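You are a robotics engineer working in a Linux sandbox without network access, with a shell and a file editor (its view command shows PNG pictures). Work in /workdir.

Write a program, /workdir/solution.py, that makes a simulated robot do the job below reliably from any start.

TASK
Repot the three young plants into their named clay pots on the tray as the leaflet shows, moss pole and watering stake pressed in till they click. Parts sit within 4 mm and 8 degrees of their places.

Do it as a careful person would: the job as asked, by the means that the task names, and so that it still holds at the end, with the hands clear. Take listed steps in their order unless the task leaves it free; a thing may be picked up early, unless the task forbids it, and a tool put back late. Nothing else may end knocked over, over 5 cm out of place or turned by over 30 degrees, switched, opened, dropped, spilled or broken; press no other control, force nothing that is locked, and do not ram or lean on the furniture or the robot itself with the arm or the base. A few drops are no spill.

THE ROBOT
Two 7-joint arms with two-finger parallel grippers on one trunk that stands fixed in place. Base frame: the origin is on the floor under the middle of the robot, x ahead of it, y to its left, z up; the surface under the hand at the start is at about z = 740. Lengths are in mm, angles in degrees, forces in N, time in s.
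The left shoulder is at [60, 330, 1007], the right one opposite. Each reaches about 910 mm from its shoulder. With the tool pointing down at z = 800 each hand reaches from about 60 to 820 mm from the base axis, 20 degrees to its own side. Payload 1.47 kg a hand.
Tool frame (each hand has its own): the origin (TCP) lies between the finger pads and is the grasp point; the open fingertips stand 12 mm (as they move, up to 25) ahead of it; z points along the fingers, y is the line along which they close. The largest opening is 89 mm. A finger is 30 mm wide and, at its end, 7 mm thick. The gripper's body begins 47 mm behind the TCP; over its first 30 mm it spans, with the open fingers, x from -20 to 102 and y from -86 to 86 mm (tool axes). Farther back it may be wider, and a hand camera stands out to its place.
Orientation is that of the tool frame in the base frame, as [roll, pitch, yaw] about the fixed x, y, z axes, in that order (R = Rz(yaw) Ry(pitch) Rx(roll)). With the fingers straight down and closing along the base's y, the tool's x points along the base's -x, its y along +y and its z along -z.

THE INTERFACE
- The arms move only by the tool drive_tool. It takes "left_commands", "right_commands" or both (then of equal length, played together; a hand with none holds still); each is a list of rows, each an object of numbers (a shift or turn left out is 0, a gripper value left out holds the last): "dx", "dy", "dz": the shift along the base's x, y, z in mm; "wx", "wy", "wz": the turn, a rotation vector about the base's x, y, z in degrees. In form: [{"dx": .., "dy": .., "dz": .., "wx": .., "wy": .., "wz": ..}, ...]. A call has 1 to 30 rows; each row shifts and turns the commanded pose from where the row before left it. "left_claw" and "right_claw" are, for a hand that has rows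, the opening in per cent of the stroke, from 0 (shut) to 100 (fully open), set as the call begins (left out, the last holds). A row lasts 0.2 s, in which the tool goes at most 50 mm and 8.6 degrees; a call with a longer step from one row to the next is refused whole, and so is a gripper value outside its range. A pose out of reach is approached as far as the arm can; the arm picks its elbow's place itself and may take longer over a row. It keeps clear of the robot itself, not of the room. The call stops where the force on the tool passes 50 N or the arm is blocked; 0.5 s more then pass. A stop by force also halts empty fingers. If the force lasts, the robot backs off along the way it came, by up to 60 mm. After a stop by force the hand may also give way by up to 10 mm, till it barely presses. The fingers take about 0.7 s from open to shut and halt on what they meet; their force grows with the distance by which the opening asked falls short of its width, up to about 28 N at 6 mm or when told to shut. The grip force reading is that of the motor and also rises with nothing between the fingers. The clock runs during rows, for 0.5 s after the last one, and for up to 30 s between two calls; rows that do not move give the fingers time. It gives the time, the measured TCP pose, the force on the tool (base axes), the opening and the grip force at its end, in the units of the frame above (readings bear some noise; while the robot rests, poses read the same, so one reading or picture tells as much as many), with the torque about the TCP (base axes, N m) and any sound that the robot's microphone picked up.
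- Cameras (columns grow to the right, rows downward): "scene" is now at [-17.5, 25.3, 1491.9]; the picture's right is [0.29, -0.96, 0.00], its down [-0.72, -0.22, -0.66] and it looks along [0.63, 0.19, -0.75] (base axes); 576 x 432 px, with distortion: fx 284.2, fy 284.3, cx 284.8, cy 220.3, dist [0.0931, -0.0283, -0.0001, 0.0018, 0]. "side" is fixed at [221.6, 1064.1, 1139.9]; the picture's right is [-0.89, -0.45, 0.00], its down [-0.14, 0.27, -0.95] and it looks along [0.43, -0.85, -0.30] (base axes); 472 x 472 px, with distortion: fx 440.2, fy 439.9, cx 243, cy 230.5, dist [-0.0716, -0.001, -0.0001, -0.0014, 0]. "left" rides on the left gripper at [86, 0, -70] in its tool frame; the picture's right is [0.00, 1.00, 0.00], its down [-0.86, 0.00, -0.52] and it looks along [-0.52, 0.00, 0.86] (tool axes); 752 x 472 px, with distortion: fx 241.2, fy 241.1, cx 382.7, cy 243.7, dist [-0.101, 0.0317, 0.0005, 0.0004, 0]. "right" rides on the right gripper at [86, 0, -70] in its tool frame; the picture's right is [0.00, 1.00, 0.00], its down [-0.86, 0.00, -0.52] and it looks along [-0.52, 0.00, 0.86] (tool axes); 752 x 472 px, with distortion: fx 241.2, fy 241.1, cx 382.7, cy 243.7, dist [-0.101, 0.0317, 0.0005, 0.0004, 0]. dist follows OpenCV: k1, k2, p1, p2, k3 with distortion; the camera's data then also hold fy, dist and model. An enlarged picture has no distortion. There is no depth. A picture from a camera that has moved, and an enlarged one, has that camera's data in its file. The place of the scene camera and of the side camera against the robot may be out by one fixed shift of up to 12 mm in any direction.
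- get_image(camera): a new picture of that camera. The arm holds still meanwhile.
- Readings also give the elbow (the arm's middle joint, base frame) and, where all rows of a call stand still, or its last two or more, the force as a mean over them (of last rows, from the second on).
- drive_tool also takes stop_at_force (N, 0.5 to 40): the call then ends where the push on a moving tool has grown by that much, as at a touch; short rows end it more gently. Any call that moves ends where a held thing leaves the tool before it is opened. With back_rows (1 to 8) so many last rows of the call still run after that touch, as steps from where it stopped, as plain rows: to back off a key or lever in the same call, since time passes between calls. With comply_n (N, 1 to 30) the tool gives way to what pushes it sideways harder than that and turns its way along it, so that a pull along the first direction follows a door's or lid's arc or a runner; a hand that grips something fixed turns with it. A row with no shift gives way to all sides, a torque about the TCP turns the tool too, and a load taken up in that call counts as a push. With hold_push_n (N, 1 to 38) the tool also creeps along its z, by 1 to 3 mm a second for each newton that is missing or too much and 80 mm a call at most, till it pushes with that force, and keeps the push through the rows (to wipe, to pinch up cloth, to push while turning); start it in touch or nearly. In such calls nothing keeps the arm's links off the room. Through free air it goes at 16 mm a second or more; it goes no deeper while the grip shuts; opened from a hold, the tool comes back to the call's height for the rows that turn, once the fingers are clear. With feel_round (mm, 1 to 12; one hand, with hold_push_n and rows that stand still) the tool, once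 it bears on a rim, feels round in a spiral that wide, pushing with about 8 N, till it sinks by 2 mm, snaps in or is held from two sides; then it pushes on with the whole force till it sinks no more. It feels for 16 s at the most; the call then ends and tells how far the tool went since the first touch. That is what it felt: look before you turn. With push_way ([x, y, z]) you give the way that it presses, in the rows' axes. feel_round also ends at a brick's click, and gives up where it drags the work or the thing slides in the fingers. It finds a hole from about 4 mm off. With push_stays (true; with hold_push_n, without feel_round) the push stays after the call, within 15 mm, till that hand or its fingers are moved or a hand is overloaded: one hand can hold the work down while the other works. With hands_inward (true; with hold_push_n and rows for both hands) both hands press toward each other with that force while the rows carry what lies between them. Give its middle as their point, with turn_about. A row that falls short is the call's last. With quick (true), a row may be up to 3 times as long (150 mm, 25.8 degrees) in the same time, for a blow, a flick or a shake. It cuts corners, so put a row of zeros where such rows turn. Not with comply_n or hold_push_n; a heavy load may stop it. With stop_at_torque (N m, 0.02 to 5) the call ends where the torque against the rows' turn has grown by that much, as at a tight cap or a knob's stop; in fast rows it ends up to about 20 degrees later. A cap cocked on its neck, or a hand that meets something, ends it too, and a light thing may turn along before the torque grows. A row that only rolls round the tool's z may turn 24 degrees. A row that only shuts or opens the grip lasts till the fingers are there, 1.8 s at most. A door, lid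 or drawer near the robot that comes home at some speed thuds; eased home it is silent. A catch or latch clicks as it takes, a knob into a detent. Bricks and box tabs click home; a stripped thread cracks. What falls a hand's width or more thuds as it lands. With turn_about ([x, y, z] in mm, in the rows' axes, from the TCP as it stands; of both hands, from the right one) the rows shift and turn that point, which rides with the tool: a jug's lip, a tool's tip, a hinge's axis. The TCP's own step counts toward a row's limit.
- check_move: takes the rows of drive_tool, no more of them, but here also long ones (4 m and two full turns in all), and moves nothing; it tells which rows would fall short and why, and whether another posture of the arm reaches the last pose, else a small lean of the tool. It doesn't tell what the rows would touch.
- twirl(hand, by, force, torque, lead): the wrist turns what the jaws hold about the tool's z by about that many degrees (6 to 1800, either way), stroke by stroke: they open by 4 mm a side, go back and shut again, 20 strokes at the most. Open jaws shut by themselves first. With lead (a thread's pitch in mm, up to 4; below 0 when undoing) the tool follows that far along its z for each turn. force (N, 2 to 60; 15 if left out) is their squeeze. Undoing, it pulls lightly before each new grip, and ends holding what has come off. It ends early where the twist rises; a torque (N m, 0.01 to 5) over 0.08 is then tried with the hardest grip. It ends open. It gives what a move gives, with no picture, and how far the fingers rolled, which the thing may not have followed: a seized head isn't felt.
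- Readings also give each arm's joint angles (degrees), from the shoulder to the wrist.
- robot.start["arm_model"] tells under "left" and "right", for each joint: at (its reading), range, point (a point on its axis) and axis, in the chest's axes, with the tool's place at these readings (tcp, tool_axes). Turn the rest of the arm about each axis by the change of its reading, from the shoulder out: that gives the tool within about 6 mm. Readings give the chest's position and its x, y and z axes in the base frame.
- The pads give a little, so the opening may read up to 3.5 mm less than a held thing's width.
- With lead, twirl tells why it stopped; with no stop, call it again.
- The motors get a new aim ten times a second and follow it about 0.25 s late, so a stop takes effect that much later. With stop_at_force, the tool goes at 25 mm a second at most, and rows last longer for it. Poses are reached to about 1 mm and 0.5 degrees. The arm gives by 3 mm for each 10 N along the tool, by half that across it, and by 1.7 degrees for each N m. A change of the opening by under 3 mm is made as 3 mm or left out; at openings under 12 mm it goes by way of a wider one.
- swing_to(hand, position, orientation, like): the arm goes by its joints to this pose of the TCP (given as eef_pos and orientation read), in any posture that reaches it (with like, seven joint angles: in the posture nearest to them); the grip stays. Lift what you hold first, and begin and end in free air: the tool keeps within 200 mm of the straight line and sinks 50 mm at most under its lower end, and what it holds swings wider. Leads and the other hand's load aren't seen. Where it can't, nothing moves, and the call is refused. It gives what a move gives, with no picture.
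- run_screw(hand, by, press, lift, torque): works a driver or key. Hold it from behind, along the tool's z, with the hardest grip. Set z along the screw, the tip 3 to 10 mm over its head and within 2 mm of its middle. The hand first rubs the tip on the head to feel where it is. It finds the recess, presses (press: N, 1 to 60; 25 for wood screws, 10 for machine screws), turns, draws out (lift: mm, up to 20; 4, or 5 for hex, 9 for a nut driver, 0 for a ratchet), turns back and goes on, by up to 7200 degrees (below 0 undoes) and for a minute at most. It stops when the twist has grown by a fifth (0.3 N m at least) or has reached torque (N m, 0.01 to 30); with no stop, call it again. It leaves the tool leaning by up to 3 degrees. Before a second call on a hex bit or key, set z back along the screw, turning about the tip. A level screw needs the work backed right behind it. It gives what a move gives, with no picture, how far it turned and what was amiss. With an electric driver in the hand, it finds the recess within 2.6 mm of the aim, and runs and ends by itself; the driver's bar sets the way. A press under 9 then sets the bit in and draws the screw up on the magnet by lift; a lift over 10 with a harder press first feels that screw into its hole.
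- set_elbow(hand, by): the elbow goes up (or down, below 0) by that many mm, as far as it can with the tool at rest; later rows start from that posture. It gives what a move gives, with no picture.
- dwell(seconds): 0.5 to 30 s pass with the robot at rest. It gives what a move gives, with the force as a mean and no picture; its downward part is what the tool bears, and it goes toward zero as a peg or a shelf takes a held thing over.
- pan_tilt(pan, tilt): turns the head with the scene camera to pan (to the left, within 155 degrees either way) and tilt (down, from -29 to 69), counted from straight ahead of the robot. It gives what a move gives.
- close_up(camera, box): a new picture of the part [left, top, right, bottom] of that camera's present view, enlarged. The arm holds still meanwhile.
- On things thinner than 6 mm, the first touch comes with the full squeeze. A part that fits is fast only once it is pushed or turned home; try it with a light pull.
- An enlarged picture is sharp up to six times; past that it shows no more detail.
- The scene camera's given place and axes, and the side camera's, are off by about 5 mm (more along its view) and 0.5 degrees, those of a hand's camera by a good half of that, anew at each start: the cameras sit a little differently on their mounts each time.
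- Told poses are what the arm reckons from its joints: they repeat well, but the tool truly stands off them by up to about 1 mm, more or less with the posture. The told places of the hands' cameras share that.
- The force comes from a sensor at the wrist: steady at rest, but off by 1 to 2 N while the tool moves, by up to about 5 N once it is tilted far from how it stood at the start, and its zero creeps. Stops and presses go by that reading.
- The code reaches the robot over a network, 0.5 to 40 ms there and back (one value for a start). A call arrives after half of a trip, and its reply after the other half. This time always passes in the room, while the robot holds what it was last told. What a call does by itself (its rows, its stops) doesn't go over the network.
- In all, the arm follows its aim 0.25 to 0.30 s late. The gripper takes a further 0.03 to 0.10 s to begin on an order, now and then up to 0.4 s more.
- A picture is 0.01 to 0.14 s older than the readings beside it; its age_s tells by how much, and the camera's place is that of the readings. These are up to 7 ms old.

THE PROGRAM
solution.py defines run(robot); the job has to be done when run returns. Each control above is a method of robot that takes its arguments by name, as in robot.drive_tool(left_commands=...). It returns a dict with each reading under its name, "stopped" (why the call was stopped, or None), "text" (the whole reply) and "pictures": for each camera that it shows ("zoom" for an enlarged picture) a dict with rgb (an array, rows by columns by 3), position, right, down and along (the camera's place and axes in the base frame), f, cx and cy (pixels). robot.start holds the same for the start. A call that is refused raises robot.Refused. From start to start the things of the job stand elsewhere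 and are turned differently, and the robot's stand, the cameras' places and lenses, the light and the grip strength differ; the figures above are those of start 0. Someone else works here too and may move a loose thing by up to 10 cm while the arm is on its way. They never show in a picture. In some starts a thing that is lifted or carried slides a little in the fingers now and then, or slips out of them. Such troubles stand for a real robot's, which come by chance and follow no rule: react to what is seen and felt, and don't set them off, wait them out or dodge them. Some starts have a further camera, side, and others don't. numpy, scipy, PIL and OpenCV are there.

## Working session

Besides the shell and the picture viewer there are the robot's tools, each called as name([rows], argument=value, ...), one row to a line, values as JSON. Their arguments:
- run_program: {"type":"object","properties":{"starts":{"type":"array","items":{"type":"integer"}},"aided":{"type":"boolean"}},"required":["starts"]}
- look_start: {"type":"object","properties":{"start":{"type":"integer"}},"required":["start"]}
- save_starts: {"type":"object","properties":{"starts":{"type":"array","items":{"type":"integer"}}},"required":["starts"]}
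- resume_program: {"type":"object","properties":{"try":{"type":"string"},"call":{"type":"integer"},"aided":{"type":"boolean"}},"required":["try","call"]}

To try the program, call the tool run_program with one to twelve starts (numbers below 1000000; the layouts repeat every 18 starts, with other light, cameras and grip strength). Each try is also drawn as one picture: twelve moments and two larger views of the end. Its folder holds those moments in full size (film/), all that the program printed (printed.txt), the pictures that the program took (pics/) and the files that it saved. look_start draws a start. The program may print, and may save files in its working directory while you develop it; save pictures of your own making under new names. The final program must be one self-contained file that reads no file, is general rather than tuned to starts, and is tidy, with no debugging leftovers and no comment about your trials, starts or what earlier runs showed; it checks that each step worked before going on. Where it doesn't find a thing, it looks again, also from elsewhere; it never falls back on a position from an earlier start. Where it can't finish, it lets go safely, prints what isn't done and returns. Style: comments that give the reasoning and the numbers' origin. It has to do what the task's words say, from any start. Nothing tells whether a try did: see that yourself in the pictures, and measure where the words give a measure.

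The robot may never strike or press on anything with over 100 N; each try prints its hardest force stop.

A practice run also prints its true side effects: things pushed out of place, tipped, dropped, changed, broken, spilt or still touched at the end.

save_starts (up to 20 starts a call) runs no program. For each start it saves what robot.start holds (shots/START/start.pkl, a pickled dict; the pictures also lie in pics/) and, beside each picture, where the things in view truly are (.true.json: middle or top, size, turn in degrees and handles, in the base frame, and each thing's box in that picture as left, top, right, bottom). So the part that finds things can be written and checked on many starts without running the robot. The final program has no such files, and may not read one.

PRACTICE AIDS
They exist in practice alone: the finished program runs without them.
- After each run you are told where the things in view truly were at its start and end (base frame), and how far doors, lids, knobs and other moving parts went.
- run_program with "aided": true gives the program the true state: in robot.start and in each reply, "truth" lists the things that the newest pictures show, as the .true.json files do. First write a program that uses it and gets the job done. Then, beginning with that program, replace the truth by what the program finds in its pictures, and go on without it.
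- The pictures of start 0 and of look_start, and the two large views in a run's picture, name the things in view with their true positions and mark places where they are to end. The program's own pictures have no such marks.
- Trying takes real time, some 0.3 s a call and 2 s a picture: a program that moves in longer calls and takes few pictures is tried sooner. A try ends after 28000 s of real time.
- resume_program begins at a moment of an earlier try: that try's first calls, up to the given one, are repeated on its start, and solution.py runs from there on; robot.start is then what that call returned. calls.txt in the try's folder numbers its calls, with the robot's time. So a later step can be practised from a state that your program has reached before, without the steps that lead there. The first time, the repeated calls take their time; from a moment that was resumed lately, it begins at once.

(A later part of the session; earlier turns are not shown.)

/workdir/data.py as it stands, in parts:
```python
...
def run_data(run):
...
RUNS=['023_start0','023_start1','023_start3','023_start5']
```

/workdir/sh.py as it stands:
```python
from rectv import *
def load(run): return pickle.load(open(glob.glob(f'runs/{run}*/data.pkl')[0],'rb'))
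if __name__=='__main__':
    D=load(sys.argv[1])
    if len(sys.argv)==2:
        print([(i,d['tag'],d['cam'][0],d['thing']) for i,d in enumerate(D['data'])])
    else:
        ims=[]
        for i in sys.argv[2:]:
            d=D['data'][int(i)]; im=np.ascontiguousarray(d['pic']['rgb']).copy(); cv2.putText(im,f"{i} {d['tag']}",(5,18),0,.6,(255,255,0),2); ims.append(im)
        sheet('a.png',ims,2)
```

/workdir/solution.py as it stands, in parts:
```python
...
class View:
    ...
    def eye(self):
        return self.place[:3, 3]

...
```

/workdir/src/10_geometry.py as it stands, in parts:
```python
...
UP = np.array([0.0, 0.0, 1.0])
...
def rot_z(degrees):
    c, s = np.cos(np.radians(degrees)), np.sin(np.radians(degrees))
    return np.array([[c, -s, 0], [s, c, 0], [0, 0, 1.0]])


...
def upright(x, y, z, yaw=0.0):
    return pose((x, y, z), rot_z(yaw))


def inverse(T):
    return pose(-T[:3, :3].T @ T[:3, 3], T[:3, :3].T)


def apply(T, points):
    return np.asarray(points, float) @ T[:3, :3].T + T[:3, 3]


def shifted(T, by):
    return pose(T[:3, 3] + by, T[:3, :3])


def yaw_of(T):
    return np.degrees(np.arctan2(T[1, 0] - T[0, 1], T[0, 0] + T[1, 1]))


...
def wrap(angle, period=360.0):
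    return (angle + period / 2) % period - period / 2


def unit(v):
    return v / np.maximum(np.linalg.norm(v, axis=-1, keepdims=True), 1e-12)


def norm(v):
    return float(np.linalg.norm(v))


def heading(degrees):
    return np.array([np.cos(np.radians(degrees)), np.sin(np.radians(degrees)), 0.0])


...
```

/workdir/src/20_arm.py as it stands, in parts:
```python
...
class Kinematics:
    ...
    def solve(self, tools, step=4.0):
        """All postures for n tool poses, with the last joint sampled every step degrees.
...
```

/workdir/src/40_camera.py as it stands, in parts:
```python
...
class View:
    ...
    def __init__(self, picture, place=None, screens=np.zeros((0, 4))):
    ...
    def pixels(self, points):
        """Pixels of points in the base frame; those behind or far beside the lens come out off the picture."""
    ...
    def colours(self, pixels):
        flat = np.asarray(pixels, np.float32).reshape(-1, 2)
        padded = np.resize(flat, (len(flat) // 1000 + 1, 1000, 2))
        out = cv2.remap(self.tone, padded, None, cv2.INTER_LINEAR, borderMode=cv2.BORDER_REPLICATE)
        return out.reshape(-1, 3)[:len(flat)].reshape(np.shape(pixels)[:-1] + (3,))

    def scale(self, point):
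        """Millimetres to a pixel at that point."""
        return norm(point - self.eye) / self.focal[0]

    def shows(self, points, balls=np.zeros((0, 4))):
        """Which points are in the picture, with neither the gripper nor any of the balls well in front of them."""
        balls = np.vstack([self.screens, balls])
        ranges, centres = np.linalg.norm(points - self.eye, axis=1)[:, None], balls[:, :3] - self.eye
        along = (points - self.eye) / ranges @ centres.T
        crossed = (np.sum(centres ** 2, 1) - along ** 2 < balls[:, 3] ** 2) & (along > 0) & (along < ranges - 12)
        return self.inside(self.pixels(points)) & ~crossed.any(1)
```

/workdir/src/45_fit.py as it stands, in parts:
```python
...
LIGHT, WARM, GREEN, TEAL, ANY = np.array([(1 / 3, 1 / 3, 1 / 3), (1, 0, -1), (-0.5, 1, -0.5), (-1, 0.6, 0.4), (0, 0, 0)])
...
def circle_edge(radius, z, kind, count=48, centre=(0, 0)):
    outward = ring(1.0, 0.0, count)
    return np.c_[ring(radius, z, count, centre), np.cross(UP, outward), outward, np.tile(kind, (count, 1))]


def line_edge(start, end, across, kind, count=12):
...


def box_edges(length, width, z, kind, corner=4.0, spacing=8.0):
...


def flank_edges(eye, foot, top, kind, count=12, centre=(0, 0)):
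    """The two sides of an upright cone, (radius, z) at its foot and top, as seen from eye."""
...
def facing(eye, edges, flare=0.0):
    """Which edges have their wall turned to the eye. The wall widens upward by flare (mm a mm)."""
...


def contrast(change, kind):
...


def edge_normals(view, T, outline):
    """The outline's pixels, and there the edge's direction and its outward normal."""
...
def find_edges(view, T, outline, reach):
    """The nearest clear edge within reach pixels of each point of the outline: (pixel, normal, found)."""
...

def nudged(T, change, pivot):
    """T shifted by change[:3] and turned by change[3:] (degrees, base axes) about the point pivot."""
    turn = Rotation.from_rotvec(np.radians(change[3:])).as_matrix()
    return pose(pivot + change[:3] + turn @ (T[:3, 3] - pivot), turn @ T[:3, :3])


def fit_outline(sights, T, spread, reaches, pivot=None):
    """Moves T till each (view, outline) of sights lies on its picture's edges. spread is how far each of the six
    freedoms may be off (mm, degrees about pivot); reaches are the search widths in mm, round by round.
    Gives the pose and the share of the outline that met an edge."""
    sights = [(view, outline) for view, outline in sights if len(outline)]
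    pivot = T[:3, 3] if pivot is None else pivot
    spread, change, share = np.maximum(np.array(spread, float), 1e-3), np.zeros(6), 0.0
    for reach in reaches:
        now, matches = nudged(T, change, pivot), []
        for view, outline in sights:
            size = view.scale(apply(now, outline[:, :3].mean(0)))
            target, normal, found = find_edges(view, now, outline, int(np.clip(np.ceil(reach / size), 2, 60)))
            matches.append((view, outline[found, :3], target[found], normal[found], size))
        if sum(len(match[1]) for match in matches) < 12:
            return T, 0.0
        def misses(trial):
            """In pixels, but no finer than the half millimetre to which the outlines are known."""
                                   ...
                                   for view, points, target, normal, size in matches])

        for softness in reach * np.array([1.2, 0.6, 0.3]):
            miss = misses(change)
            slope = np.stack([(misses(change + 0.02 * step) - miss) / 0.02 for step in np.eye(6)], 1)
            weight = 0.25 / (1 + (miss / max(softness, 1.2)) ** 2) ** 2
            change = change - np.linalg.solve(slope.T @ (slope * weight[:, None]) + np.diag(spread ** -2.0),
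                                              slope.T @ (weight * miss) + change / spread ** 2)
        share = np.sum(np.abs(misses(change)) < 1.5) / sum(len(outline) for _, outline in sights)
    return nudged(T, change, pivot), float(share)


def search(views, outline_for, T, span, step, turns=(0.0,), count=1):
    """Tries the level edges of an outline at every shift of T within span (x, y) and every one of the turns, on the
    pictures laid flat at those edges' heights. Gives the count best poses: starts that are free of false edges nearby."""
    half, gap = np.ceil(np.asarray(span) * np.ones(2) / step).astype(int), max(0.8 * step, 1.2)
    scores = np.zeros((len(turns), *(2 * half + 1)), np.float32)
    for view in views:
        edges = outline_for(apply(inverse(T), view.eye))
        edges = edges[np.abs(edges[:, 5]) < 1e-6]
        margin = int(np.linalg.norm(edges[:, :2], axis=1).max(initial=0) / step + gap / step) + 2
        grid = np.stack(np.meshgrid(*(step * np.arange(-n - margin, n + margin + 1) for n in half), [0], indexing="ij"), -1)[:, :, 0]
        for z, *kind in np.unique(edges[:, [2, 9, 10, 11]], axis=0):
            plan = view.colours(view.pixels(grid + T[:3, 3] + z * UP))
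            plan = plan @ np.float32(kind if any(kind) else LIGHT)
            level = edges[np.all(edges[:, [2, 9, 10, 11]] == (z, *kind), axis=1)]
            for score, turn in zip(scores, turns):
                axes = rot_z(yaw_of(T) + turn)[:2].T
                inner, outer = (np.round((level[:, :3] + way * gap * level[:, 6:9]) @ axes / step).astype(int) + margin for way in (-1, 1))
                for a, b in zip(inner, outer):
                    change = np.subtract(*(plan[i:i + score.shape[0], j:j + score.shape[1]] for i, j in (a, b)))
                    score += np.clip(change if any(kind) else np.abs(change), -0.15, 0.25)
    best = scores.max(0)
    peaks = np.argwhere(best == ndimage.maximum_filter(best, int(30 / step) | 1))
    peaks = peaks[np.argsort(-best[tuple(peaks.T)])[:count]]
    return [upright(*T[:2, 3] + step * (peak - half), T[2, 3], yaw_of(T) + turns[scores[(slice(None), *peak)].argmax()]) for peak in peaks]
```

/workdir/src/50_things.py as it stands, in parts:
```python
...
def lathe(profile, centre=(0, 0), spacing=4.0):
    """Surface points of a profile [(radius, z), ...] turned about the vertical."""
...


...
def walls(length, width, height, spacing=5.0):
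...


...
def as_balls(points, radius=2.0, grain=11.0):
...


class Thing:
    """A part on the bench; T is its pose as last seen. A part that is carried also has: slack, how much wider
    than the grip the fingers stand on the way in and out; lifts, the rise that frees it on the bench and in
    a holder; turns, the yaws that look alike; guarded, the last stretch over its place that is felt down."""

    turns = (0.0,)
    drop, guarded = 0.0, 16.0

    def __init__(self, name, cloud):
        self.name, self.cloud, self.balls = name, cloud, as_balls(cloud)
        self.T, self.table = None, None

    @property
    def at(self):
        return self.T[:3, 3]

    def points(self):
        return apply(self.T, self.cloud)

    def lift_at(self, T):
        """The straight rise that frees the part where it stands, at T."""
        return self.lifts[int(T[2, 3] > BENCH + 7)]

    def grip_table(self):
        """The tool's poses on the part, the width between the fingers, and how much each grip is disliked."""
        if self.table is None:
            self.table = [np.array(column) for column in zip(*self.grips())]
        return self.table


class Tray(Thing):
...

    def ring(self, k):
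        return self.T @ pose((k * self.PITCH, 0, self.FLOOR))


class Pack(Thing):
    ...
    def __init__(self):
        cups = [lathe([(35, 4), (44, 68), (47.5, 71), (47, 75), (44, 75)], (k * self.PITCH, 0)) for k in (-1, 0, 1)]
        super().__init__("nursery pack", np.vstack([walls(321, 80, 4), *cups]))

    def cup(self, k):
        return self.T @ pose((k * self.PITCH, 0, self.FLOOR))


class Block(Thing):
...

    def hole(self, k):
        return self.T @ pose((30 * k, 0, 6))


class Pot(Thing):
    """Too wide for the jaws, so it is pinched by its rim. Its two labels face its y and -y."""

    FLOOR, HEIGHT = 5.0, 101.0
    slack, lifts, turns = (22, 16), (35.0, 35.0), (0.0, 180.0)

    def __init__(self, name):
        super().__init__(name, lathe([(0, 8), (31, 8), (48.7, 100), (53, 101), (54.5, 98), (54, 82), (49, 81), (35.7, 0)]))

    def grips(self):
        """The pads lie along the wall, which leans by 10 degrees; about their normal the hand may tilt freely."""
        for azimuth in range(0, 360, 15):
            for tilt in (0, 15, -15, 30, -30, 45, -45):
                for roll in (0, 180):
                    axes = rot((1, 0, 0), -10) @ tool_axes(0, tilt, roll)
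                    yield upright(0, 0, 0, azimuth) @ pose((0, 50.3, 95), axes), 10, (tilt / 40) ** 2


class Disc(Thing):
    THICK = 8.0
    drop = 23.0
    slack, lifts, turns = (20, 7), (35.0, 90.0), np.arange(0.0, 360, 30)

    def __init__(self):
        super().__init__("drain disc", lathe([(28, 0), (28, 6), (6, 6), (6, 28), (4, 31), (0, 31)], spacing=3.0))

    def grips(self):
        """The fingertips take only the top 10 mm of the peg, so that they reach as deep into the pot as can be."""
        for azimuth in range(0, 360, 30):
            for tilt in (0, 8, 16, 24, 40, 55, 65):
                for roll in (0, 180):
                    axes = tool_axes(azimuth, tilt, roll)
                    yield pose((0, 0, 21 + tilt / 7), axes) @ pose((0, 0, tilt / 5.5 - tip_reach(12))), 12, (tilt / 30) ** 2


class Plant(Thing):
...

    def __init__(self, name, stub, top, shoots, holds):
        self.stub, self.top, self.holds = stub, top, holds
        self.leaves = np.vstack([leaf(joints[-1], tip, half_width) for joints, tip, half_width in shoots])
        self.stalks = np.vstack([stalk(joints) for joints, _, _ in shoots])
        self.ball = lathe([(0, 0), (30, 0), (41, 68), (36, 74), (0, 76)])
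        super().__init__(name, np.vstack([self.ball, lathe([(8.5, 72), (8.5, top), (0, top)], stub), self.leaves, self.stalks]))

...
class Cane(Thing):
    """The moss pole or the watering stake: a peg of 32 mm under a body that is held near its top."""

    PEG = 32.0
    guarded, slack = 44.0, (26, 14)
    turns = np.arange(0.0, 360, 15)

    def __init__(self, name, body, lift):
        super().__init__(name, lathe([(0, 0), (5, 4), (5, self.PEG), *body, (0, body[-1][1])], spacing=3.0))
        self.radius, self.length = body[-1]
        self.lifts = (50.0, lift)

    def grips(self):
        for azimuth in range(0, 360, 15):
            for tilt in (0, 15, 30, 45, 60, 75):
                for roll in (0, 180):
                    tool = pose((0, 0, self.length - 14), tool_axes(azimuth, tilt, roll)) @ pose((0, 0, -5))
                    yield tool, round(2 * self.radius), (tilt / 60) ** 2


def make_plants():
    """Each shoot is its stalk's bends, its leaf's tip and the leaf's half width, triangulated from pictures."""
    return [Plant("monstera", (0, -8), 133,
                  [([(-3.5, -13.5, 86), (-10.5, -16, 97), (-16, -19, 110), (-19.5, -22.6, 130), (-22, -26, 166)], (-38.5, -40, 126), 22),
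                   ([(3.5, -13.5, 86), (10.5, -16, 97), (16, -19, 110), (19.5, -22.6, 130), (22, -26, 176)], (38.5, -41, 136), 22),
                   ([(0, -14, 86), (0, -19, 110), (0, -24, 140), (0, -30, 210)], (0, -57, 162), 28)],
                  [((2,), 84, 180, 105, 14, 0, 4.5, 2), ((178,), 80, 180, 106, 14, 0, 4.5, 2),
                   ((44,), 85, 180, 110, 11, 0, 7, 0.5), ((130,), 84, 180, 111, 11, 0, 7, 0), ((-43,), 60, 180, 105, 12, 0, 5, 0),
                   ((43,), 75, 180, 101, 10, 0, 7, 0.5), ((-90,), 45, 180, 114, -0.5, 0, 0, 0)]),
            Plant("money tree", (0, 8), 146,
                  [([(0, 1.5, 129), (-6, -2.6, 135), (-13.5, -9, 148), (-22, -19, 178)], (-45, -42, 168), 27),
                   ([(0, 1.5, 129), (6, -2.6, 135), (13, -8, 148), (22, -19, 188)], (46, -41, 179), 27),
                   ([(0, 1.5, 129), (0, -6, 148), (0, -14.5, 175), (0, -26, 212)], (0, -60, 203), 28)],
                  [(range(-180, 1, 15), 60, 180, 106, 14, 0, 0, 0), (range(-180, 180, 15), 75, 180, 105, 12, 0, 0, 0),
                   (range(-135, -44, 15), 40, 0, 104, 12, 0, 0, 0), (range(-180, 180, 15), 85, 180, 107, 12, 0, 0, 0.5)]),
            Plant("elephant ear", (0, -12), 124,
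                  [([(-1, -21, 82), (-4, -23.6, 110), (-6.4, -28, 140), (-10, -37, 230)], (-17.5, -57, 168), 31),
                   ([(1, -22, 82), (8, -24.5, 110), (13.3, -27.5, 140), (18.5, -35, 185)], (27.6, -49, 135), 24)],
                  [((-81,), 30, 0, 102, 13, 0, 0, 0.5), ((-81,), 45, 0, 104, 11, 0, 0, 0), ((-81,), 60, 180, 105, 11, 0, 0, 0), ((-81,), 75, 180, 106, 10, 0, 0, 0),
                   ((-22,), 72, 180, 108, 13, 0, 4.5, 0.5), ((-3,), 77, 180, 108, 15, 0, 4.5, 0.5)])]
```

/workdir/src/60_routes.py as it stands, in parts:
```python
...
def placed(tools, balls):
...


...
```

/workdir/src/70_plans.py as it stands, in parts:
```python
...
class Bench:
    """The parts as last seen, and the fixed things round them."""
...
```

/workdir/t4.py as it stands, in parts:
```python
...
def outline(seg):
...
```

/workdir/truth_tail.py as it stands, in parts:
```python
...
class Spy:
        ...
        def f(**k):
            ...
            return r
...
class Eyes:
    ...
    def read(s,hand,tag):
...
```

View /workdir/a.png

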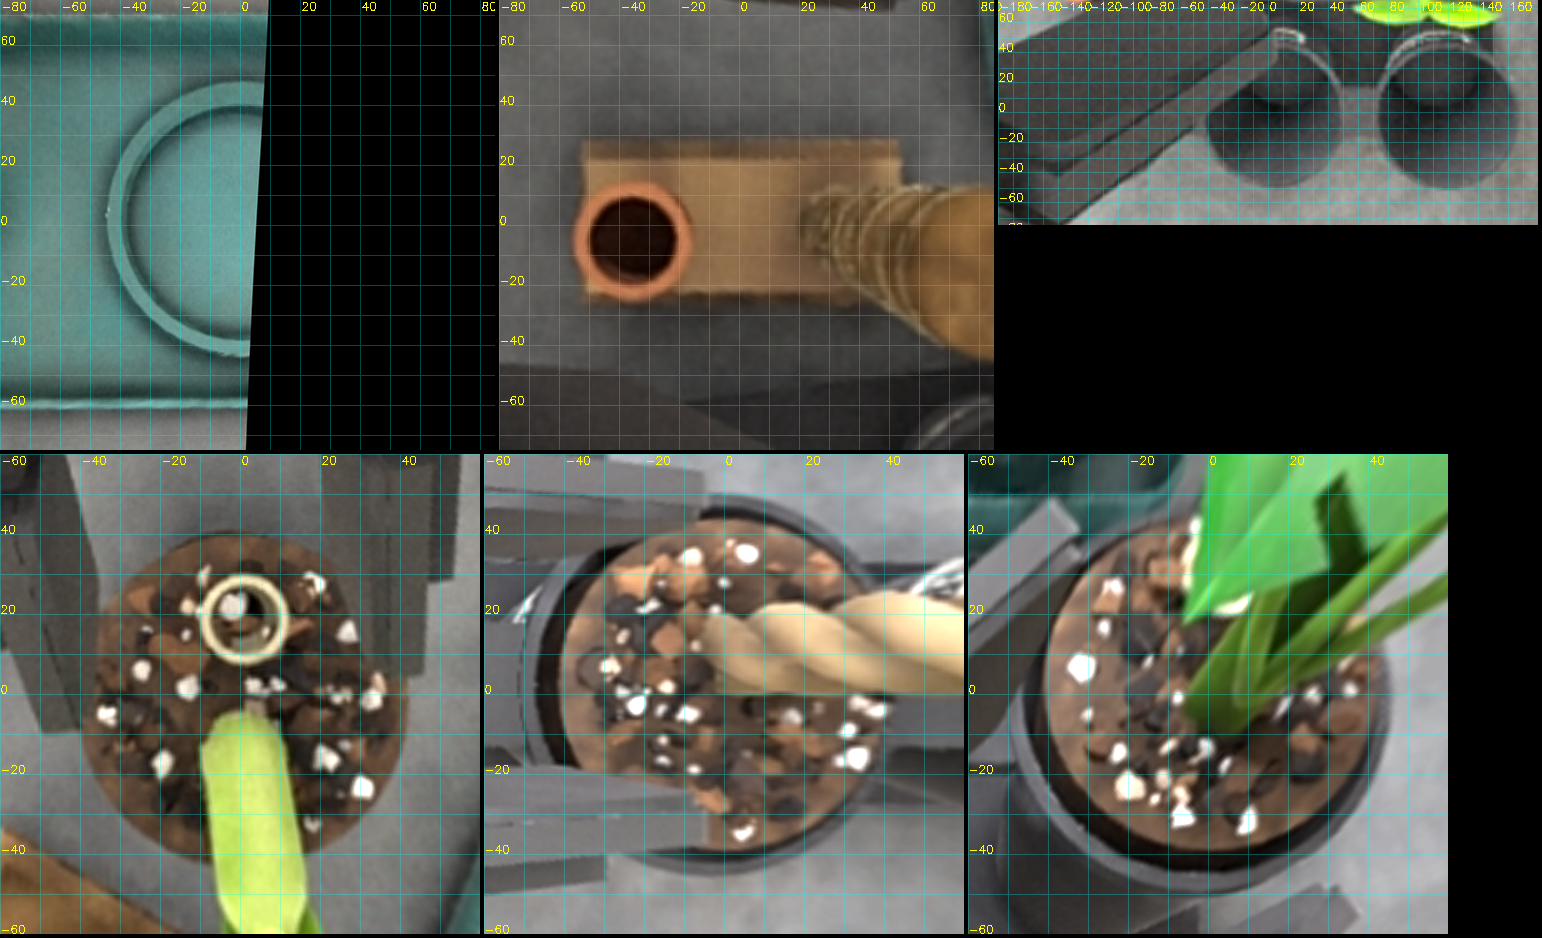

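```bash
cd /workdir; python3 - <<'E'
def sub(f,a,b):
    s=open(f).read(); assert a in s,(f,a); open(f,'w').write(s.replace(a,b,1))
F='src/50_things.py'
sub(F,'''    def lift_at(self, T):''','''    def outline(self, eye):
        """The edges that a camera at eye (in the part's frame) should see."""
        return np.vstack(self.edges(eye))

    def lift_at(self, T):''')
sub(F,'''    def ring(self, k):''','''    def edges(self, eye):
        rim, foot = box_edges(410, 125, 20, TEAL, 20), box_edges(404, 119, 0, TEAL, 20)
        return [rim[~facing(eye, rim, 0.15)], foot[facing(eye, foot, 0.15)],
                *(circle_edge(radius, 12, way * LIGHT, 24, (k * self.PITCH, 0)) for radius, way in ((45, 1), (40, -1)) for k in (-1, 0, 1))]

    def ring(self, k):''')
sub(F,'''    def cup(self, k):''','''    def edges(self, eye):
        rims = np.vstack([circle_edge(47.5, 74, -LIGHT, 32, (k * self.PITCH, 0)) for k in (-1, 0, 1)])
        return [rims[~facing(eye, rims, 0.13)], box_edges(321, 80, 3, -LIGHT)]

    def cup(self, k):''')
sub(F,'''    def hole(self, k):''','''    def edges(self, eye):
        top, base = box_edges(104, 44, 38, WARM, spacing=5), box_edges(116, 60, 3, WARM, spacing=5)
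        return [top[~facing(eye, top) & ~facing(eye, base, -0.2)], base[facing(eye, base, -0.2)]]

    def hole(self, k):''')
sub(F,'''    def grips(self):
        """The pads lie''','''    def edges(self, eye):
        outer, foot = circle_edge(54.3, 99, ANY, 72), circle_edge(35.7, 0, ANY)
        return [outer[~facing(eye, outer, 0.1)], circle_edge(48.7, 100.5, -LIGHT, 72), foot[facing(eye, foot, 0.3)],
                flank_edges(eye, (37, 8), (45, 57), ANY)]

    def grips(self):
        """The pads lie''')
sub(F,'''    def grips(self):
        """The fingertips take''','''    def edges(self, eye):
        top, foot = circle_edge(28, 6, LIGHT), circle_edge(28, 0, LIGHT)
        return [top[~facing(eye, top)], foot[facing(eye, top)]]

    def grips(self):
        """The fingertips take''')
sub(F,'''    def grips(self):
        """The jaws are centred''','''    def edges(self, eye):
        soil, foot = circle_edge(41.3, 70, WARM, 64), circle_edge(30, 0, WARM)
        edges = [soil[~facing(eye, soil, 0.16)], foot[facing(eye, foot, 0.2)], flank_edges(eye, (31, 6), (40, 62), WARM),
                 flank_edges(eye, (8.5, 84), (8.5, self.top - 12), WARM if self.stub[1] > 0 else GREEN, 12, self.stub)]
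        if self.stub[1] < 0:
            edges += [circle_edge(radius, 76, way * LIGHT, 24, self.SOCKET) for radius, way in ((11, 1), (8.7, -1))]
        for joints in self.joints:
            for a, b in zip(joints, joints[1:]):
                side = unit(np.cross(b - a, eye - a))
                edges.append(np.vstack([line_edge(a + 2.2 * d, b + 2.2 * d, d, GREEN, int(norm(b - a) / 6) + 2)[1:] for d in (side, -side)]))
        return edges

    def grips(self):
        """The jaws are centred''')
sub(F,'''        self.leaves = np.vstack(''','''        self.joints = [np.array(joints, float) for joints, _, _ in shoots]
        self.leaves = np.vstack(''')
sub(F,'''    def grips(self):
        for azimuth in range(0, 360, 15):
            for tilt in (0, 15, 30, 45, 60, 75):''','''    def edges(self, eye):
        top = circle_edge(self.radius, self.length, WARM, 32)
        edges = [top[~facing(eye, top)], *(flank_edges(eye, a, b, WARM, int((b[1] - a[1]) / 5)) for a, b in zip(self.body, self.body[1:]))]
        return edges + [circle_edge(10.5, self.length, -LIGHT, 32)] * (self.length < 150)

    def grips(self):
        for azimuth in range(0, 360, 15):
            for tilt in (0, 15, 30, 45, 60, 75):''')
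sub(F,'''        self.radius, self.length = body[-1]''','''        self.body, (self.radius, self.length) = body, body[-1]''')
sub('src/45_fit.py','''        edges = edges[np.abs(edges[:, 5]) < 1e-6]
''','''        edges[:, 2] = edges[:, 2].round()
''')
E
cat >> data.py <<'E'
B=Bench()
def occl(x,k):
    bs=[placed(T,B.things[j].balls*(1,1,1,3))[0] for j,T in x['all'].items() if j!=k and not(j==0 and k in(3,4,5))]
    t=B.things[k]
    if isinstance(t,Plant): bs.append(placed(x['all'][k],as_balls(np.vstack([t.leaves,lathe([(6,72),(6,t.top)],t.stub)]),5,7))[0])
    if k==1: bs.append(placed(x['all'][k],as_balls(np.vstack([lathe([(30,14),(42,68)],(115*i,0)) for i in(-1,0,1)]),6))[0])
    return np.vstack(bs)
def sights(ks,far=420,runs=RUNS,tags=('top','entry','out','over','socket','above','near','lifted')):
    for r in runs:
        for i,x in enumerate(run_data(r)['data']):
            if x['cam']=='scene' or x['tag'] not in tags: continue
            held=[l[0] for l in x['load'] if l[0] is not None]
            for k in ks:
                if k in x['true'] and k not in held and x['tilt'][k]==0 and norm(x['true'][k][:3,3]+50*UP-x['view'].eye)<far: yield r,i,x,k
E
cat > t26.py <<'E'
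from data import *
ks=list(map(int,sys.argv[2:])); rows={}
for r,i,x,k in sights(ks,float(sys.argv[1])):
    v=x['view']; T=x['true'][k]; oc=occl(x,k)
    for g,o in enumerate(B.things[k].edges(apply(inverse(T),v.eye))):
        if not len(o): continue
        o=o[v.shows(apply(T,o[:,:3]),oc)]
        if len(o)<3: continue
        P=apply(T,o[:,:3]); sz=v.scale(P.mean(0)); t,n,f=find_edges(v,T,o,int(np.ceil(4/sz)))
        px=v.pixels(P); J=np.stack([np.sum((v.pixels(P+.1*d@T[:3,:3].T)-px)*n,1)/.1 for d in(o[:,6:9],UP,np.eye(3)[0],np.eye(3)[1])],1)*sz
        rows.setdefault(g,[]).append(np.c_[J,np.sum((t-px)*n,1)*sz,f])
for g,a in sorted(rows.items()):
    a=np.vstack(a); f=a[:,5]>0; J,m=a[f,:4],a[f,4]; p=np.zeros(4)
    for _ in range(20): w=1/(1+((m-J@p)/1.)**2)**2; p=np.linalg.solve(J.T@(J*w[:,None])+np.eye(4)*3,J.T@(w*m))
    print(' g',g,len(a),'found %.2f'%f.mean(),'dr,dz,dx,dy',p.round(1),'within1 %.2f'%(np.mean(abs(m-J@p)<1)*f.mean()))
E
for a in "420 0" "520 1" "400 2" "300 3 4 5" "300 6 7 8" "300 9" "300 10" "300 11" "420 12" "300 13"; do echo "== $a"; python3 t26.py $a; done 2>&1 | cut -c1-120
```

```text
== 420 0
 g 0 3047 found 0.98 dr,dz,dx,dy [ 0.8 -1.1 -0.8  0.7] within1 0.56
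 g 1 1636 found 0.95 dr,dz,dx,dy [0.4 2.2 0.3 0. ] within1 0.35
 g 2 393 found 0.94 dr,dz,dx,dy [ 0.5  0.4 -1.1  0.6] within1 0.58
 g 3 677 found 0.94 dr,dz,dx,dy [0.1 1.7 0.3 0.6] within1 0.48
 g 4 607 found 0.89 dr,dz,dx,dy [ 0.1 -0.4  0.1  1.4] within1 0.40
 g 5 294 found 0.95 dr,dz,dx,dy [ 0.3  0.9 -1.2  0.4] within1 0.55
 g 6 488 found 0.80 dr,dz,dx,dy [-0.6 -0.9 -0.   0.1] within1 0.46
 g 7 478 found 0.97 dr,dz,dx,dy [-0.7  0.  -0.4  0.4] within1 0.44
== 520 1
 g 0 2626 found 0.92 dr,dz,dx,dy [-1.5  1.3  0.2  0.3] within1 0.35
 g 1 3500 found 0.69 dr,dz,dx,dy [-0.2 -0.7  0.7  0.8] within1 0.14
== 400 2
Traceback (most recent call last):
  File "/workdir/t26.py", line 5, in <module>
    for g,o in enumerate(B.things[k].edges(apply(inverse(T),v.eye))):
                         ~~~~~~~~~~~~~~~~~^^^^^^^^^^^^^^^^^^^^^^^^^
  File "/workdir/src/50_things.py", line 128, in edges
    return [top[~facing(eye, top) & ~facing(eye, base, -0.2)], base[facing(eye, base, -0.2)]]
                ~~~~~~~~~~~~~~~~~~^~~~~~~~~~~~~~~~~~~~~~~~~~
ValueError: operands could not be broadcast together with shapes (56,) (70,) 
== 300 3 4 5
 g 0 4158 found 0.99 dr,dz,dx,dy [ 0.3  0.4 -0.1  0.1] within1 0.64
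 g 1 6066 found 0.92 dr,dz,dx,dy [0.3 0.1 0.  0.1] within1 0.65
 g 2 982 found 1.00 dr,dz,dx,dy [-0.   0.3 -0.4  0.6] within1 0.43
 g 3 2236 found 0.99 dr,dz,dx,dy [ 0.3 -0.   0.1  0.4] within1 0.60
== 300 6 7 8
 g 0 1510 found 0.95 dr,dz,dx,dy [ 0.2  1.9 -0.2 -0.3] within1 0.65
 g 1 926 found 0.93 dr,dz,dx,dy [-0.3  1.9  0.5 -0.3] within1 0.48
== 300 9
 g 0 781 found 0.92 dr,dz,dx,dy [-0.2  0.7 -0.1 -0.2] within1 0.58
 g 1 66 found 1.00 dr,dz,dx,dy [-1.1  0.6  1.   0.6] within1 0.68
 g 2 153 found 1.00 dr,dz,dx,dy [-0.8  0.1  0.7  0.3] within1 0.61
 g 3 235 found 1.00 dr,dz,dx,dy [-0.4 -0.   0.2  0.3] within1 0.51
 g 4 326 found 1.00 dr,dz,dx,dy [-0.1 -0.7  0.4 -0.3] within1 0.75
 g 5 307 found 0.97 dr,dz,dx,dy [-0.9 -0.7  0.7 -0.4] within1 0.68
 g 6 45 found 0.84 dr,dz,dx,dy [ 0.   0.2  0.3 -0.3] within1 0.31
 g 7 41 found 0.98 dr,dz,dx,dy [-0.5  0.4  1.4 -1. ] within1 0.59
 g 8 57 found 0.98 dr,dz,dx,dy [-0.3 -0.   0.6 -0.6] within1 0.67
 g 9 119 found 0.72 dr,dz,dx,dy [-0.6 -0.   0.2 -0.6] within1 0.36
 g 10 63 found 0.83 dr,dz,dx,dy [ 0.  -0.3  0.2 -0.6] within1 0.38
 g 11 78 found 0.95 dr,dz,dx,dy [-0.1 -0.  -0.2 -0.4] within1 0.40
 g 12 84 found 1.00 dr,dz,dx,dy [-0.4 -0.1 -1.2 -1.5] within1 0.73
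 g 13 59 found 0.97 dr,dz,dx,dy [-0.6 -0.  -0.3 -0.4] within1 0.76
 g 14 60 found 0.88 dr,dz,dx,dy [-0.1 -0.   0.5 -0.2] within1 0.47
 g 15 44 found 1.00 dr,dz,dx,dy [-0.4 -0.   0.4 -0.2] within1 0.93
 g 16 153 found 0.81 dr,dz,dx,dy [-0.7 -0.   0.3 -0.2] within1 0.59
== 300 10
 g 0 820 found 0.91 dr,dz,dx,dy [ 0.3 -0.1 -0.1  0.8] within1 0.50
 g 1 60 found 0.80 dr,dz,dx,dy [-0.9  0.1  0.9 -0.1] within1 0.47
 g 2 166 found 1.00 dr,dz,dx,dy [-0.5  0.1  0.7  0.8] within1 0.71
 g 3 546 found 0.92 dr,dz,dx,dy [0.3 0.  0.2 0.7] within1 0.48
 g 4 57 found 0.93 dr,dz,dx,dy [-0.6  0.3  0.2  0.1] within1 0.68
 g 5 74 found 0.97 dr,dz,dx,dy [-0.6  0.2 -0.1  0.4] within1 0.72
 g 6 48 found 0.92 dr,dz,dx,dy [-0.1  0.1  0.2  0. ] within1 0.29
 g 7 44 found 0.80 dr,dz,dx,dy [-0.   0.5 -0.4  0.2] within1 0.18
 g 8 51 found 0.84 dr,dz,dx,dy [ 0.2  0.4 -0.5  0.2] within1 0.27
 g 9 86 found 0.98 dr,dz,dx,dy [-0.6  0.1  0.5  0.8] within1 0.92
 g 10 100 found 0.95 dr,dz,dx,dy [-0.7  0.3 -0.   0.8] within1 0.57
 g 11 21 found 1.00 dr,dz,dx,dy [-0.8  0.   0.1  0.1] within1 1.00
 g 12 141 found 0.93 dr,dz,dx,dy [-0.9 -0.   0.1 -0.1] within1 0.56
== 300 11
 g 0 951 found 0.97 dr,dz,dx,dy [0.3 0.7 0.4 0.1] within1 0.70
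 g 1 13 found 1.00 dr,dz,dx,dy [-0.2  0.1  0.2  0. ] within1 0.00
 g 2 62 found 1.00 dr,dz,dx,dy [-1.2  0.2  0.5 -1. ] within1 0.81
 g 3 422 found 0.88 dr,dz,dx,dy [ 1.2  0.  -0.   0.1] within1 0.45
 g 4 522 found 0.99 dr,dz,dx,dy [ 0.1  0.6  0.7 -0.3] within1 0.74
 g 5 515 found 0.98 dr,dz,dx,dy [-1.2  0.7 -0.   0.2] within1 0.63
 g 6 88 found 0.98 dr,dz,dx,dy [ 0.4  0.   0.6 -0.2] within1 0.47
 g 7 235 found 0.98 dr,dz,dx,dy [0.8 0.1 0.7 0.1] within1 0.63
 g 8 564 found 0.92 dr,dz,dx,dy [-0.2 -0.2 -0.1 -1.5] within1 0.64
 g 9 86 found 0.94 dr,dz,dx,dy [ 0.6  0.1 -0.4  0.2] within1 0.59
 g 10 206 found 0.98 dr,dz,dx,dy [ 0.6 -0.  -0.  -0.3] within1 0.65
 g 11 234 found 0.76 dr,dz,dx,dy [ 0.2 -0.1  0.4 -0.5] within1 0.37
== 420 12
 g 0 271 found 0.90 dr,dz,dx,dy [-0.1 -0.7 -0.1  0.5] within1 0.60
 g 1 1569 found 0.93 dr,dz,dx,dy [-0.1 -0.   0.   0.4] within1 0.41
== 300 13
 g 0 283 found 0.99 dr,dz,dx,dy [ 0.6 -0.4  0.1  0.2] within1 0.67
 g 1 235 found 0.84 dr,dz,dx,dy [ 0.  -0.   0.1  0.4] within1 0.42
 g 2 44 found 0.89 dr,dz,dx,dy [ 0.  -0.  -0.4  0.2] within1 0.61
 g 3 134 found 1.00 dr,dz,dx,dy [0.4 0.  0.1 0.3] within1 0.77
 g 4 450 found 1.00 dr,dz,dx,dy [-0.1  1.3  0.1  0.3] within1 0.74
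```

```bash
cd /workdir; cat > ed.py <<'E'
def sub(f,a,b):
    import glob
    f=glob.glob(f'/workdir/src/{f}*.py')[0] if f.isdigit() else f
    s=open(f).read(); assert a in s,(f,a); open(f,'w').write(s.replace(a,b,1))
def between(f,a,b,new):
    import glob
    f=glob.glob(f'/workdir/src/{f}*.py')[0] if f.isdigit() else f
    s=open(f).read(); i=s.index(a); j=s.index(b,i) if b else len(s); open(f,'w').write(s[:i]+new+s[j:])
E
python3 - <<'E'
from ed import *
F='50'
sub(F,'box_edges(410, 125, 20, TEAL, 20), box_edges(404, 119, 0, TEAL, 20)','box_edges(411.5, 126.5, 19, TEAL, 20), box_edges(405, 120, 2, TEAL, 20)')
sub(F,'circle_edge(47.5, 74,','circle_edge(46.3, 75,')
sub(F,'[top[~facing(eye, top) & ~facing(eye, base, -0.2)], base','[top[~facing(eye, top, -0.2)], base')
sub(F,'circle_edge(54.3, 99, ANY, 72)','circle_edge(54.6, 99.4, ANY, 72)')
sub(F,'circle_edge(48.7, 100.5, -LIGHT','circle_edge(49, 100.6, -LIGHT')
sub(F,'(37, 8), (45, 57)','(37.3, 8), (45.3, 57)')
sub(F,'circle_edge(28, 6, LIGHT), circle_edge(28, 0, LIGHT)','circle_edge(28, self.THICK, LIGHT), circle_edge(28, 2, LIGHT)')
sub(F,'[(28, 0), (28, 6), (6, 6),','[(28, 0), (28, 8), (6, 8),')
sub(F,'circle_edge(41.3, 70, WARM, 64), circle_edge(30, 0, WARM)','circle_edge(41.3, 70.5, WARM, 64), circle_edge(29, 0, WARM)')
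sub(F,'(31, 6), (40, 62)','(30.2, 6), (39.2, 62)')
sub(F,'flank_edges(eye, (8.5, 84), (8.5, self.top - 12),','flank_edges(eye, (self.girths[0], 84), (self.girths[0], self.top - 12),')
sub(F,'(8.7, -1)','(7.7, -1)')
sub(F,'''                side = unit(np.cross(b - a, eye - a))
                edges.append(np.vstack([line_edge(a + 2.2 * d, b + 2.2 * d, d, GREEN,''','''                side = self.girths[1] * unit(np.cross(b - a, eye - a))
                edges.append(np.vstack([line_edge(a + d, b + d, unit(d), GREEN,''')
sub(F,'''name, stub, top, shoots, holds):
        self.stub, self.top, self.holds = stub, top, holds''','''name, stub, top, girths, shoots, holds):
        self.stub, self.top, self.girths, self.holds = stub, top, girths, holds''')
sub(F,'(0, -8), 133,','(0, -8), 133, (8.1, 1.8),'); sub(F,'(0, 8), 146,','(0, 8), 146, (8.8, 1.55),'); sub(F,'(0, -12), 124,','(0, -12), 124, (9.7, 2.8),')
sub(F,'(-6.4, -28, 140), (-10, -37, 230)','(-6.4, -28, 140), (-8.3, -34.5, 185), (-10, -38, 230)')
sub(F,'circle_edge(self.radius, self.length, WARM, 32)','circle_edge(self.radius + 0.2, self.length, WARM, 32)')
sub(F,'''    turns = (0.0,)
    drop, guarded = 0.0, 16.0
''','''    turns, round = (0.0,), False
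    drop, guarded = 0.0, 16.0
    screens = np.zeros((0, 4))
''')
sub(F,'''    FLOOR, HEIGHT = 5.0, 101.0
''','''    FLOOR, HEIGHT = 5.0, 101.0
    round = True
''')
sub(F,'''    drop = 23.0
''','''    drop, round = 23.0, True
''')
sub(F,'''    turns = np.arange(0.0, 360, 15)''','''    turns, round = np.arange(0.0, 360, 15), True''')
sub(F,'''        super().__init__(name, np.vstack([self.ball''','''        self.screens = as_balls(np.vstack([self.leaves, lathe([(5, 80), (5, top)], stub)]), 5.0, 7.0)
        super().__init__(name, np.vstack([self.ball''')
sub(F,'''        super().__init__("nursery pack", np.vstack([walls(321, 80, 4), *cups]))''','''        super().__init__("nursery pack", np.vstack([walls(321, 80, 4), *cups]))
        self.screens = np.array([(k * self.PITCH, 0, z, 41 + z / 10) for k in (-1, 0, 1) for z in (20, 35)])''')
between('45','def search(',None,'''def search(sights, T, span, step, turns=(0.0,), count=1):
    """Tries the outlines at every shift of T within span (x, y) and every one of the turns, on the pictures laid flat
    at the edges' heights. Gives the count best poses: starts for a fit that are free of false edges nearby."""
    half, gap = np.ceil(np.asarray(span) * np.ones(2) / step).astype(int), max(0.9 * step, 1.5)
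    scores = np.zeros((len(turns), *(2 * half + 1)), np.float32)
    axes = np.array([rot_z(yaw_of(T) + turn)[:2].T for turn in turns]) / step
    for view, outline in sights:
        levels, members = np.unique(np.c_[outline[:, 2].round(), outline[:, 9:]], axis=0, return_inverse=True)
        for k, (z, *kind) in enumerate(levels):
            edges = outline[members.ravel() == k]
            cells = np.round(np.stack([(edges[:, :3] + way * gap * edges[:, 6:9]) @ axes for way in (-1, 1)], 2)).astype(int)
            low, high = cells.min((0, 1, 2)), cells.max((0, 1, 2))
            grid = np.stack(np.meshgrid(*map(np.arange, low - half, high + half + 1), [z / step], indexing="ij"), -1)[:, :, 0]
            plan = view.colours(view.pixels(step * grid + T[:3, 3])) @ np.float32(kind if any(kind) else LIGHT)
            for score, pairs in zip(scores, cells - low):
                for pair in pairs:
                    change = np.subtract(*(plan[i:i + score.shape[0], j:j + score.shape[1]] for i, j in pair))
                    score += np.clip(change if any(kind) else np.abs(change), -0.15, 0.25)
    best = scores.max(0)
    peaks = np.argwhere(best == ndimage.maximum_filter(best, int(30 / step) | 1))
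    peaks = peaks[np.argsort(-best[tuple(peaks.T)])[:count]]
    return [upright(*T[:2, 3] + step * (peak - half), T[2, 3], yaw_of(T) + turns[scores[(slice(None), *peak)].argmax()]) for peak in peaks]
''')
sub('45','''        share = np.sum(np.abs(misses(change)) < 1.5) / sum(len(outline) for _, outline in sights)
    return nudged(T, change, pivot), float(share)''','''    T = nudged(T, change, pivot)
    return T, match(sights, T)''')
sub('45','spread, change, share = np.maximum(np.array(spread, float), 1e-3), np.zeros(6), 0.0','spread, change = np.maximum(np.array(spread, float), 1e-3), np.zeros(6)')
sub('45','def nudged(','''def match(sights, T):
    """From 0 to 1, how much of the outlines has a clear edge of the right kind under it."""
    marks = []
    for view, outline in sights:
        pixels, _, normal = edge_normals(view, T, outline)
        gap = np.clip(1.2 / view.scale(T[:3, 3]), 1.5, 3.0)
        change = view.colours(pixels - gap * normal) - view.colours(pixels + gap * normal)
        marks.append(np.clip((contrast(change, outline[:, 9:]) - 0.04) / 0.1, 0, 1))
    return float(np.concatenate(marks).mean())


def nudged(''')
E
cat > src/74_finding.py <<'E'


# ---------------------------------------------------------------- finding the parts in pictures

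def sights_of(bench, views, thing, T):
    """For each view, that part of the thing's outline at T which nothing hides."""
    screens = np.vstack([placed(T, thing.screens)[0]] + [placed(other.T, other.balls * (1, 1, 1, 3))[0] for other in bench.things
                                                         if other is not thing and other.T is not None])
    outlines = [thing.outline(apply(inverse(T), view.eye)) for view in views]
    return [(view, outline[view.shows(apply(T, outline[:, :3]), screens)]) for view, outline in zip(views, outlines)]


def locate(bench, views, thing, T, span=12.0, turn=8.0):
    """The thing standing upright within span (mm) and turn (degrees) of T: its pose, its match, and how much of it is in sight."""
    sights = sights_of(bench, views, thing, T)
    if sum(len(outline) for _, outline in sights) < 20:
        return T, 0.0, 0
    step = max(span / 12, 1.0)
    turn_step = np.degrees(1.5 * step / np.abs(thing.cloud[:, :2]).max())
    T = search(sights, T, span, step, [0.0] if thing.round else np.linspace(-turn, turn, 2 * int(turn / turn_step) + 3))[0]
    sights = sights_of(bench, views, thing, T)
    T, quality = fit_outline(sights, T, (4, 4, 0, 0, 0, 4 * (not thing.round)), (2.0 * step, 2.0, 1.5))
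    return T, quality, sum(len(outline) for _, outline in sights)
E
cat >> data.py <<'E'
def setup(x):
    for j,t in enumerate(B.things): t.T=x['all'].get(j)
E
cat > t27.py <<'E'
from data import *
rng=np.random.default_rng(0); ks=list(map(int,sys.argv[3:])); res=[]; t0=time.time(); bad=[]
for r,i,x,k in sights(ks,float(sys.argv[2]),tags=sys.argv[1].split(',')):
    if sys.argv[1] in('entry','out','entry,out') and x['thing']!=k: continue
    setup(x); T=x['true'][k]; th=B.things[k]; v=x['view']
    T1,q,n=locate(B,[v],th,shifted(T,np.r_[rng.uniform(-5,5,2),0])@upright(0,0,0,rng.uniform(-4,4)*(k!=0)))
    _,q0,n0=locate(B,[v],th,shifted(T,heading(rng.uniform(0,360))*rng.uniform(35,100)))
    if n<20: continue
    e=np.r_[(T1-T)[:2,3],0 if th.round else wrap(yaw_of(T1)-yaw_of(T))]; res.append(np.r_[e,q,q0,n])
    if norm(e[:2])>2.6 or abs(e[2])>2.6: bad.append((r[4:],i,k,*e.round(1).tolist(),round(q,2),n))
a=np.array(res); P=lambda c:np.percentile(c,[0,10,50,90,100]).round(2)
print(ks,len(a),'mean',a[:,:3].mean(0),'sd',a[:,:3].std(0),'q',P(a[:,3]),'absent',P(a[:,4])[2:],'n',P(a[:,5])[:3].round(),'%.1fs'%((time.time()-t0)/len(a))); 
if bad: print('    ',str(bad[:6]).replace(' ','').replace("'",''))
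E
for a in "entry,out 500 3 4 5" "entry,out 500 6 7 8" "entry,out 500 9" "entry,out 500 10" "entry,out 500 11" "entry,out 500 12" "entry,out 500 13" "above 330 0" "socket,over 600 9 10 11" "over,top 600 2" "over,top 600 1"; do python3 t27.py $a; done 2>&1 | cut -c1-260
```

```text
[3, 4, 5] 24 mean [0.25 0.41 0.  ] sd [0.55 0.83 0.  ] q [0.75 0.8  0.9  0.97 0.98] absent [0.19 0.36 0.42] n [ 97. 135. 142.] 0.2s
     [(start3,25,5,-0.1,2.8,0.0,0.9,143)]
[6, 7, 8] 17 mean [-0.01  0.19  0.  ] sd [0.79 0.65 0.  ] q [1. 1. 1. 1. 1.] absent [0.   0.14 0.23] n [28. 32. 48.] 0.2s
[9] 16 mean [-0.48  0.55  0.89] sd [1.8  2.26 3.91] q [0.25 0.35 0.77 0.92 0.94] absent [0.18 0.26 0.34] n [ 36.  52. 101.] 0.2s
     [(start0,69,9,-3.5,-0.1,-3.2,0.69,61),(start0,91,9,-5.4,6.8,6.2,0.35,55),(start3,77,9,0.5,1.9,-2.6,0.63,93),(start3,83,9,-0.4,2.7,2.3,0.77,113),(start3,91,9,-0.0,-3.9,8.3,0.35,86),(start5,69,9,0.7,-0.4,-5.5,0.61,50)]
[10] 12 mean [0.63 0.27 0.51] sd [0.44 0.78 1.54] q [0.4  0.43 0.72 0.81 0.81] absent [0.03 0.21 0.35] n [54. 66. 93.] 0.3s
     [(start0,53,10,0.3,-0.7,-3.8,0.63,92),(start3,61,10,0.6,2.0,2.8,0.65,96)]
[11] 8 mean [ 0.57 -0.31 -0.29] sd [0.74 0.61 0.47] q [0.68 0.73 0.81 0.89 0.93] absent [0.13 0.22 0.23] n [137. 142. 180.] 0.3s
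[12] 6 mean [ 0.22 -0.22  0.  ] sd [0.76 0.56 0.  ] q [0.48 0.51 0.62 0.84 0.97] absent [0.05 0.27 0.35] n [32. 32. 94.] 0.4s
[13] 6 mean [ 0.2  -0.23  0.  ] sd [0.56 0.28 0.  ] q [0.86 0.87 0.9  0.97 1.  ] absent [0.07 0.29 0.44] n [64. 64. 79.] 0.4s
[0] 27 mean [0.83 0.45 0.15] sd [1.26 1.26 0.39] q [0.78 0.83 0.93 0.97 0.98] absent [0.07 0.2  0.47] n [21. 46. 68.] 0.2s
     [(start0,80,0,4.5,-1.0,1.4,0.96,21),(start3,42,0,0.0,3.1,0.4,0.98,60),(start3,48,0,3.5,1.2,0.3,0.84,96),(start3,64,0,-1.0,2.7,0.5,0.78,103),(start3,106,0,2.8,2.0,0.2,0.81,42)]
[9, 10, 11] 52 mean [ 0.27 -0.46 -0.57] sd [5.11 5.39 5.27] q [0.15 0.3  0.62 0.82 0.85] absent [0.14 0.29 0.53] n [28. 34. 86.] 0.1s
     [(start0,5,10,-1.5,-2.4,5.1,0.63,127),(start0,7,10,0.7,3.1,-3.1,0.67,62),(start0,92,9,0.7,3.0,-12.6,0.43,115),(start0,93,9,-1.2,-2.8,2.2,0.53,80),(start0,93,10,14.3,-11.8,-5.2,0.34,32),(start0,114,10,-11.2,-14.3,4.1,0.3,36)]
[2] 28 mean [ 0.09  0.32 -0.07] sd [1.44 1.47 0.47] q [0.83 1.   1.   1.   1.  ] absent [0.   0.2  0.47] n [24. 38. 49.] 0.1s
     [(start0,115,2,-2.5,-1.4,0.2,1.0,52),(start1,5,2,2.4,-2.9,0.2,1.0,50),(start3,32,2,2.8,-0.6,0.3,1.0,54),(start3,52,2,1.3,-2.5,-0.1,1.0,35),(start3,102,2,3.3,-0.5,0.0,1.0,68),(start3,116,2,-2.0,2.5,0.1,1.0,66)]
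[1] 21 mean [0.26 1.47 0.22] sd [2.73 3.04 1.13] q [0.52 0.6  0.7  0.77 0.83] absent [0.18 0.4  0.45] n [22. 47. 92.] 0.2s
     [(start0,68,1,3.0,8.6,-3.9,0.83,22),(start0,76,1,-10.2,-4.1,0.1,0.62,112),(start0,116,1,3.8,-0.7,0.6,0.65,132),(start1,7,1,-1.1,5.2,0.2,0.76,87),(start3,44,1,2.6,0.1,0.6,0.76,47),(start3,94,1,1.1,3.7,-0.5,0.71,128)]
```

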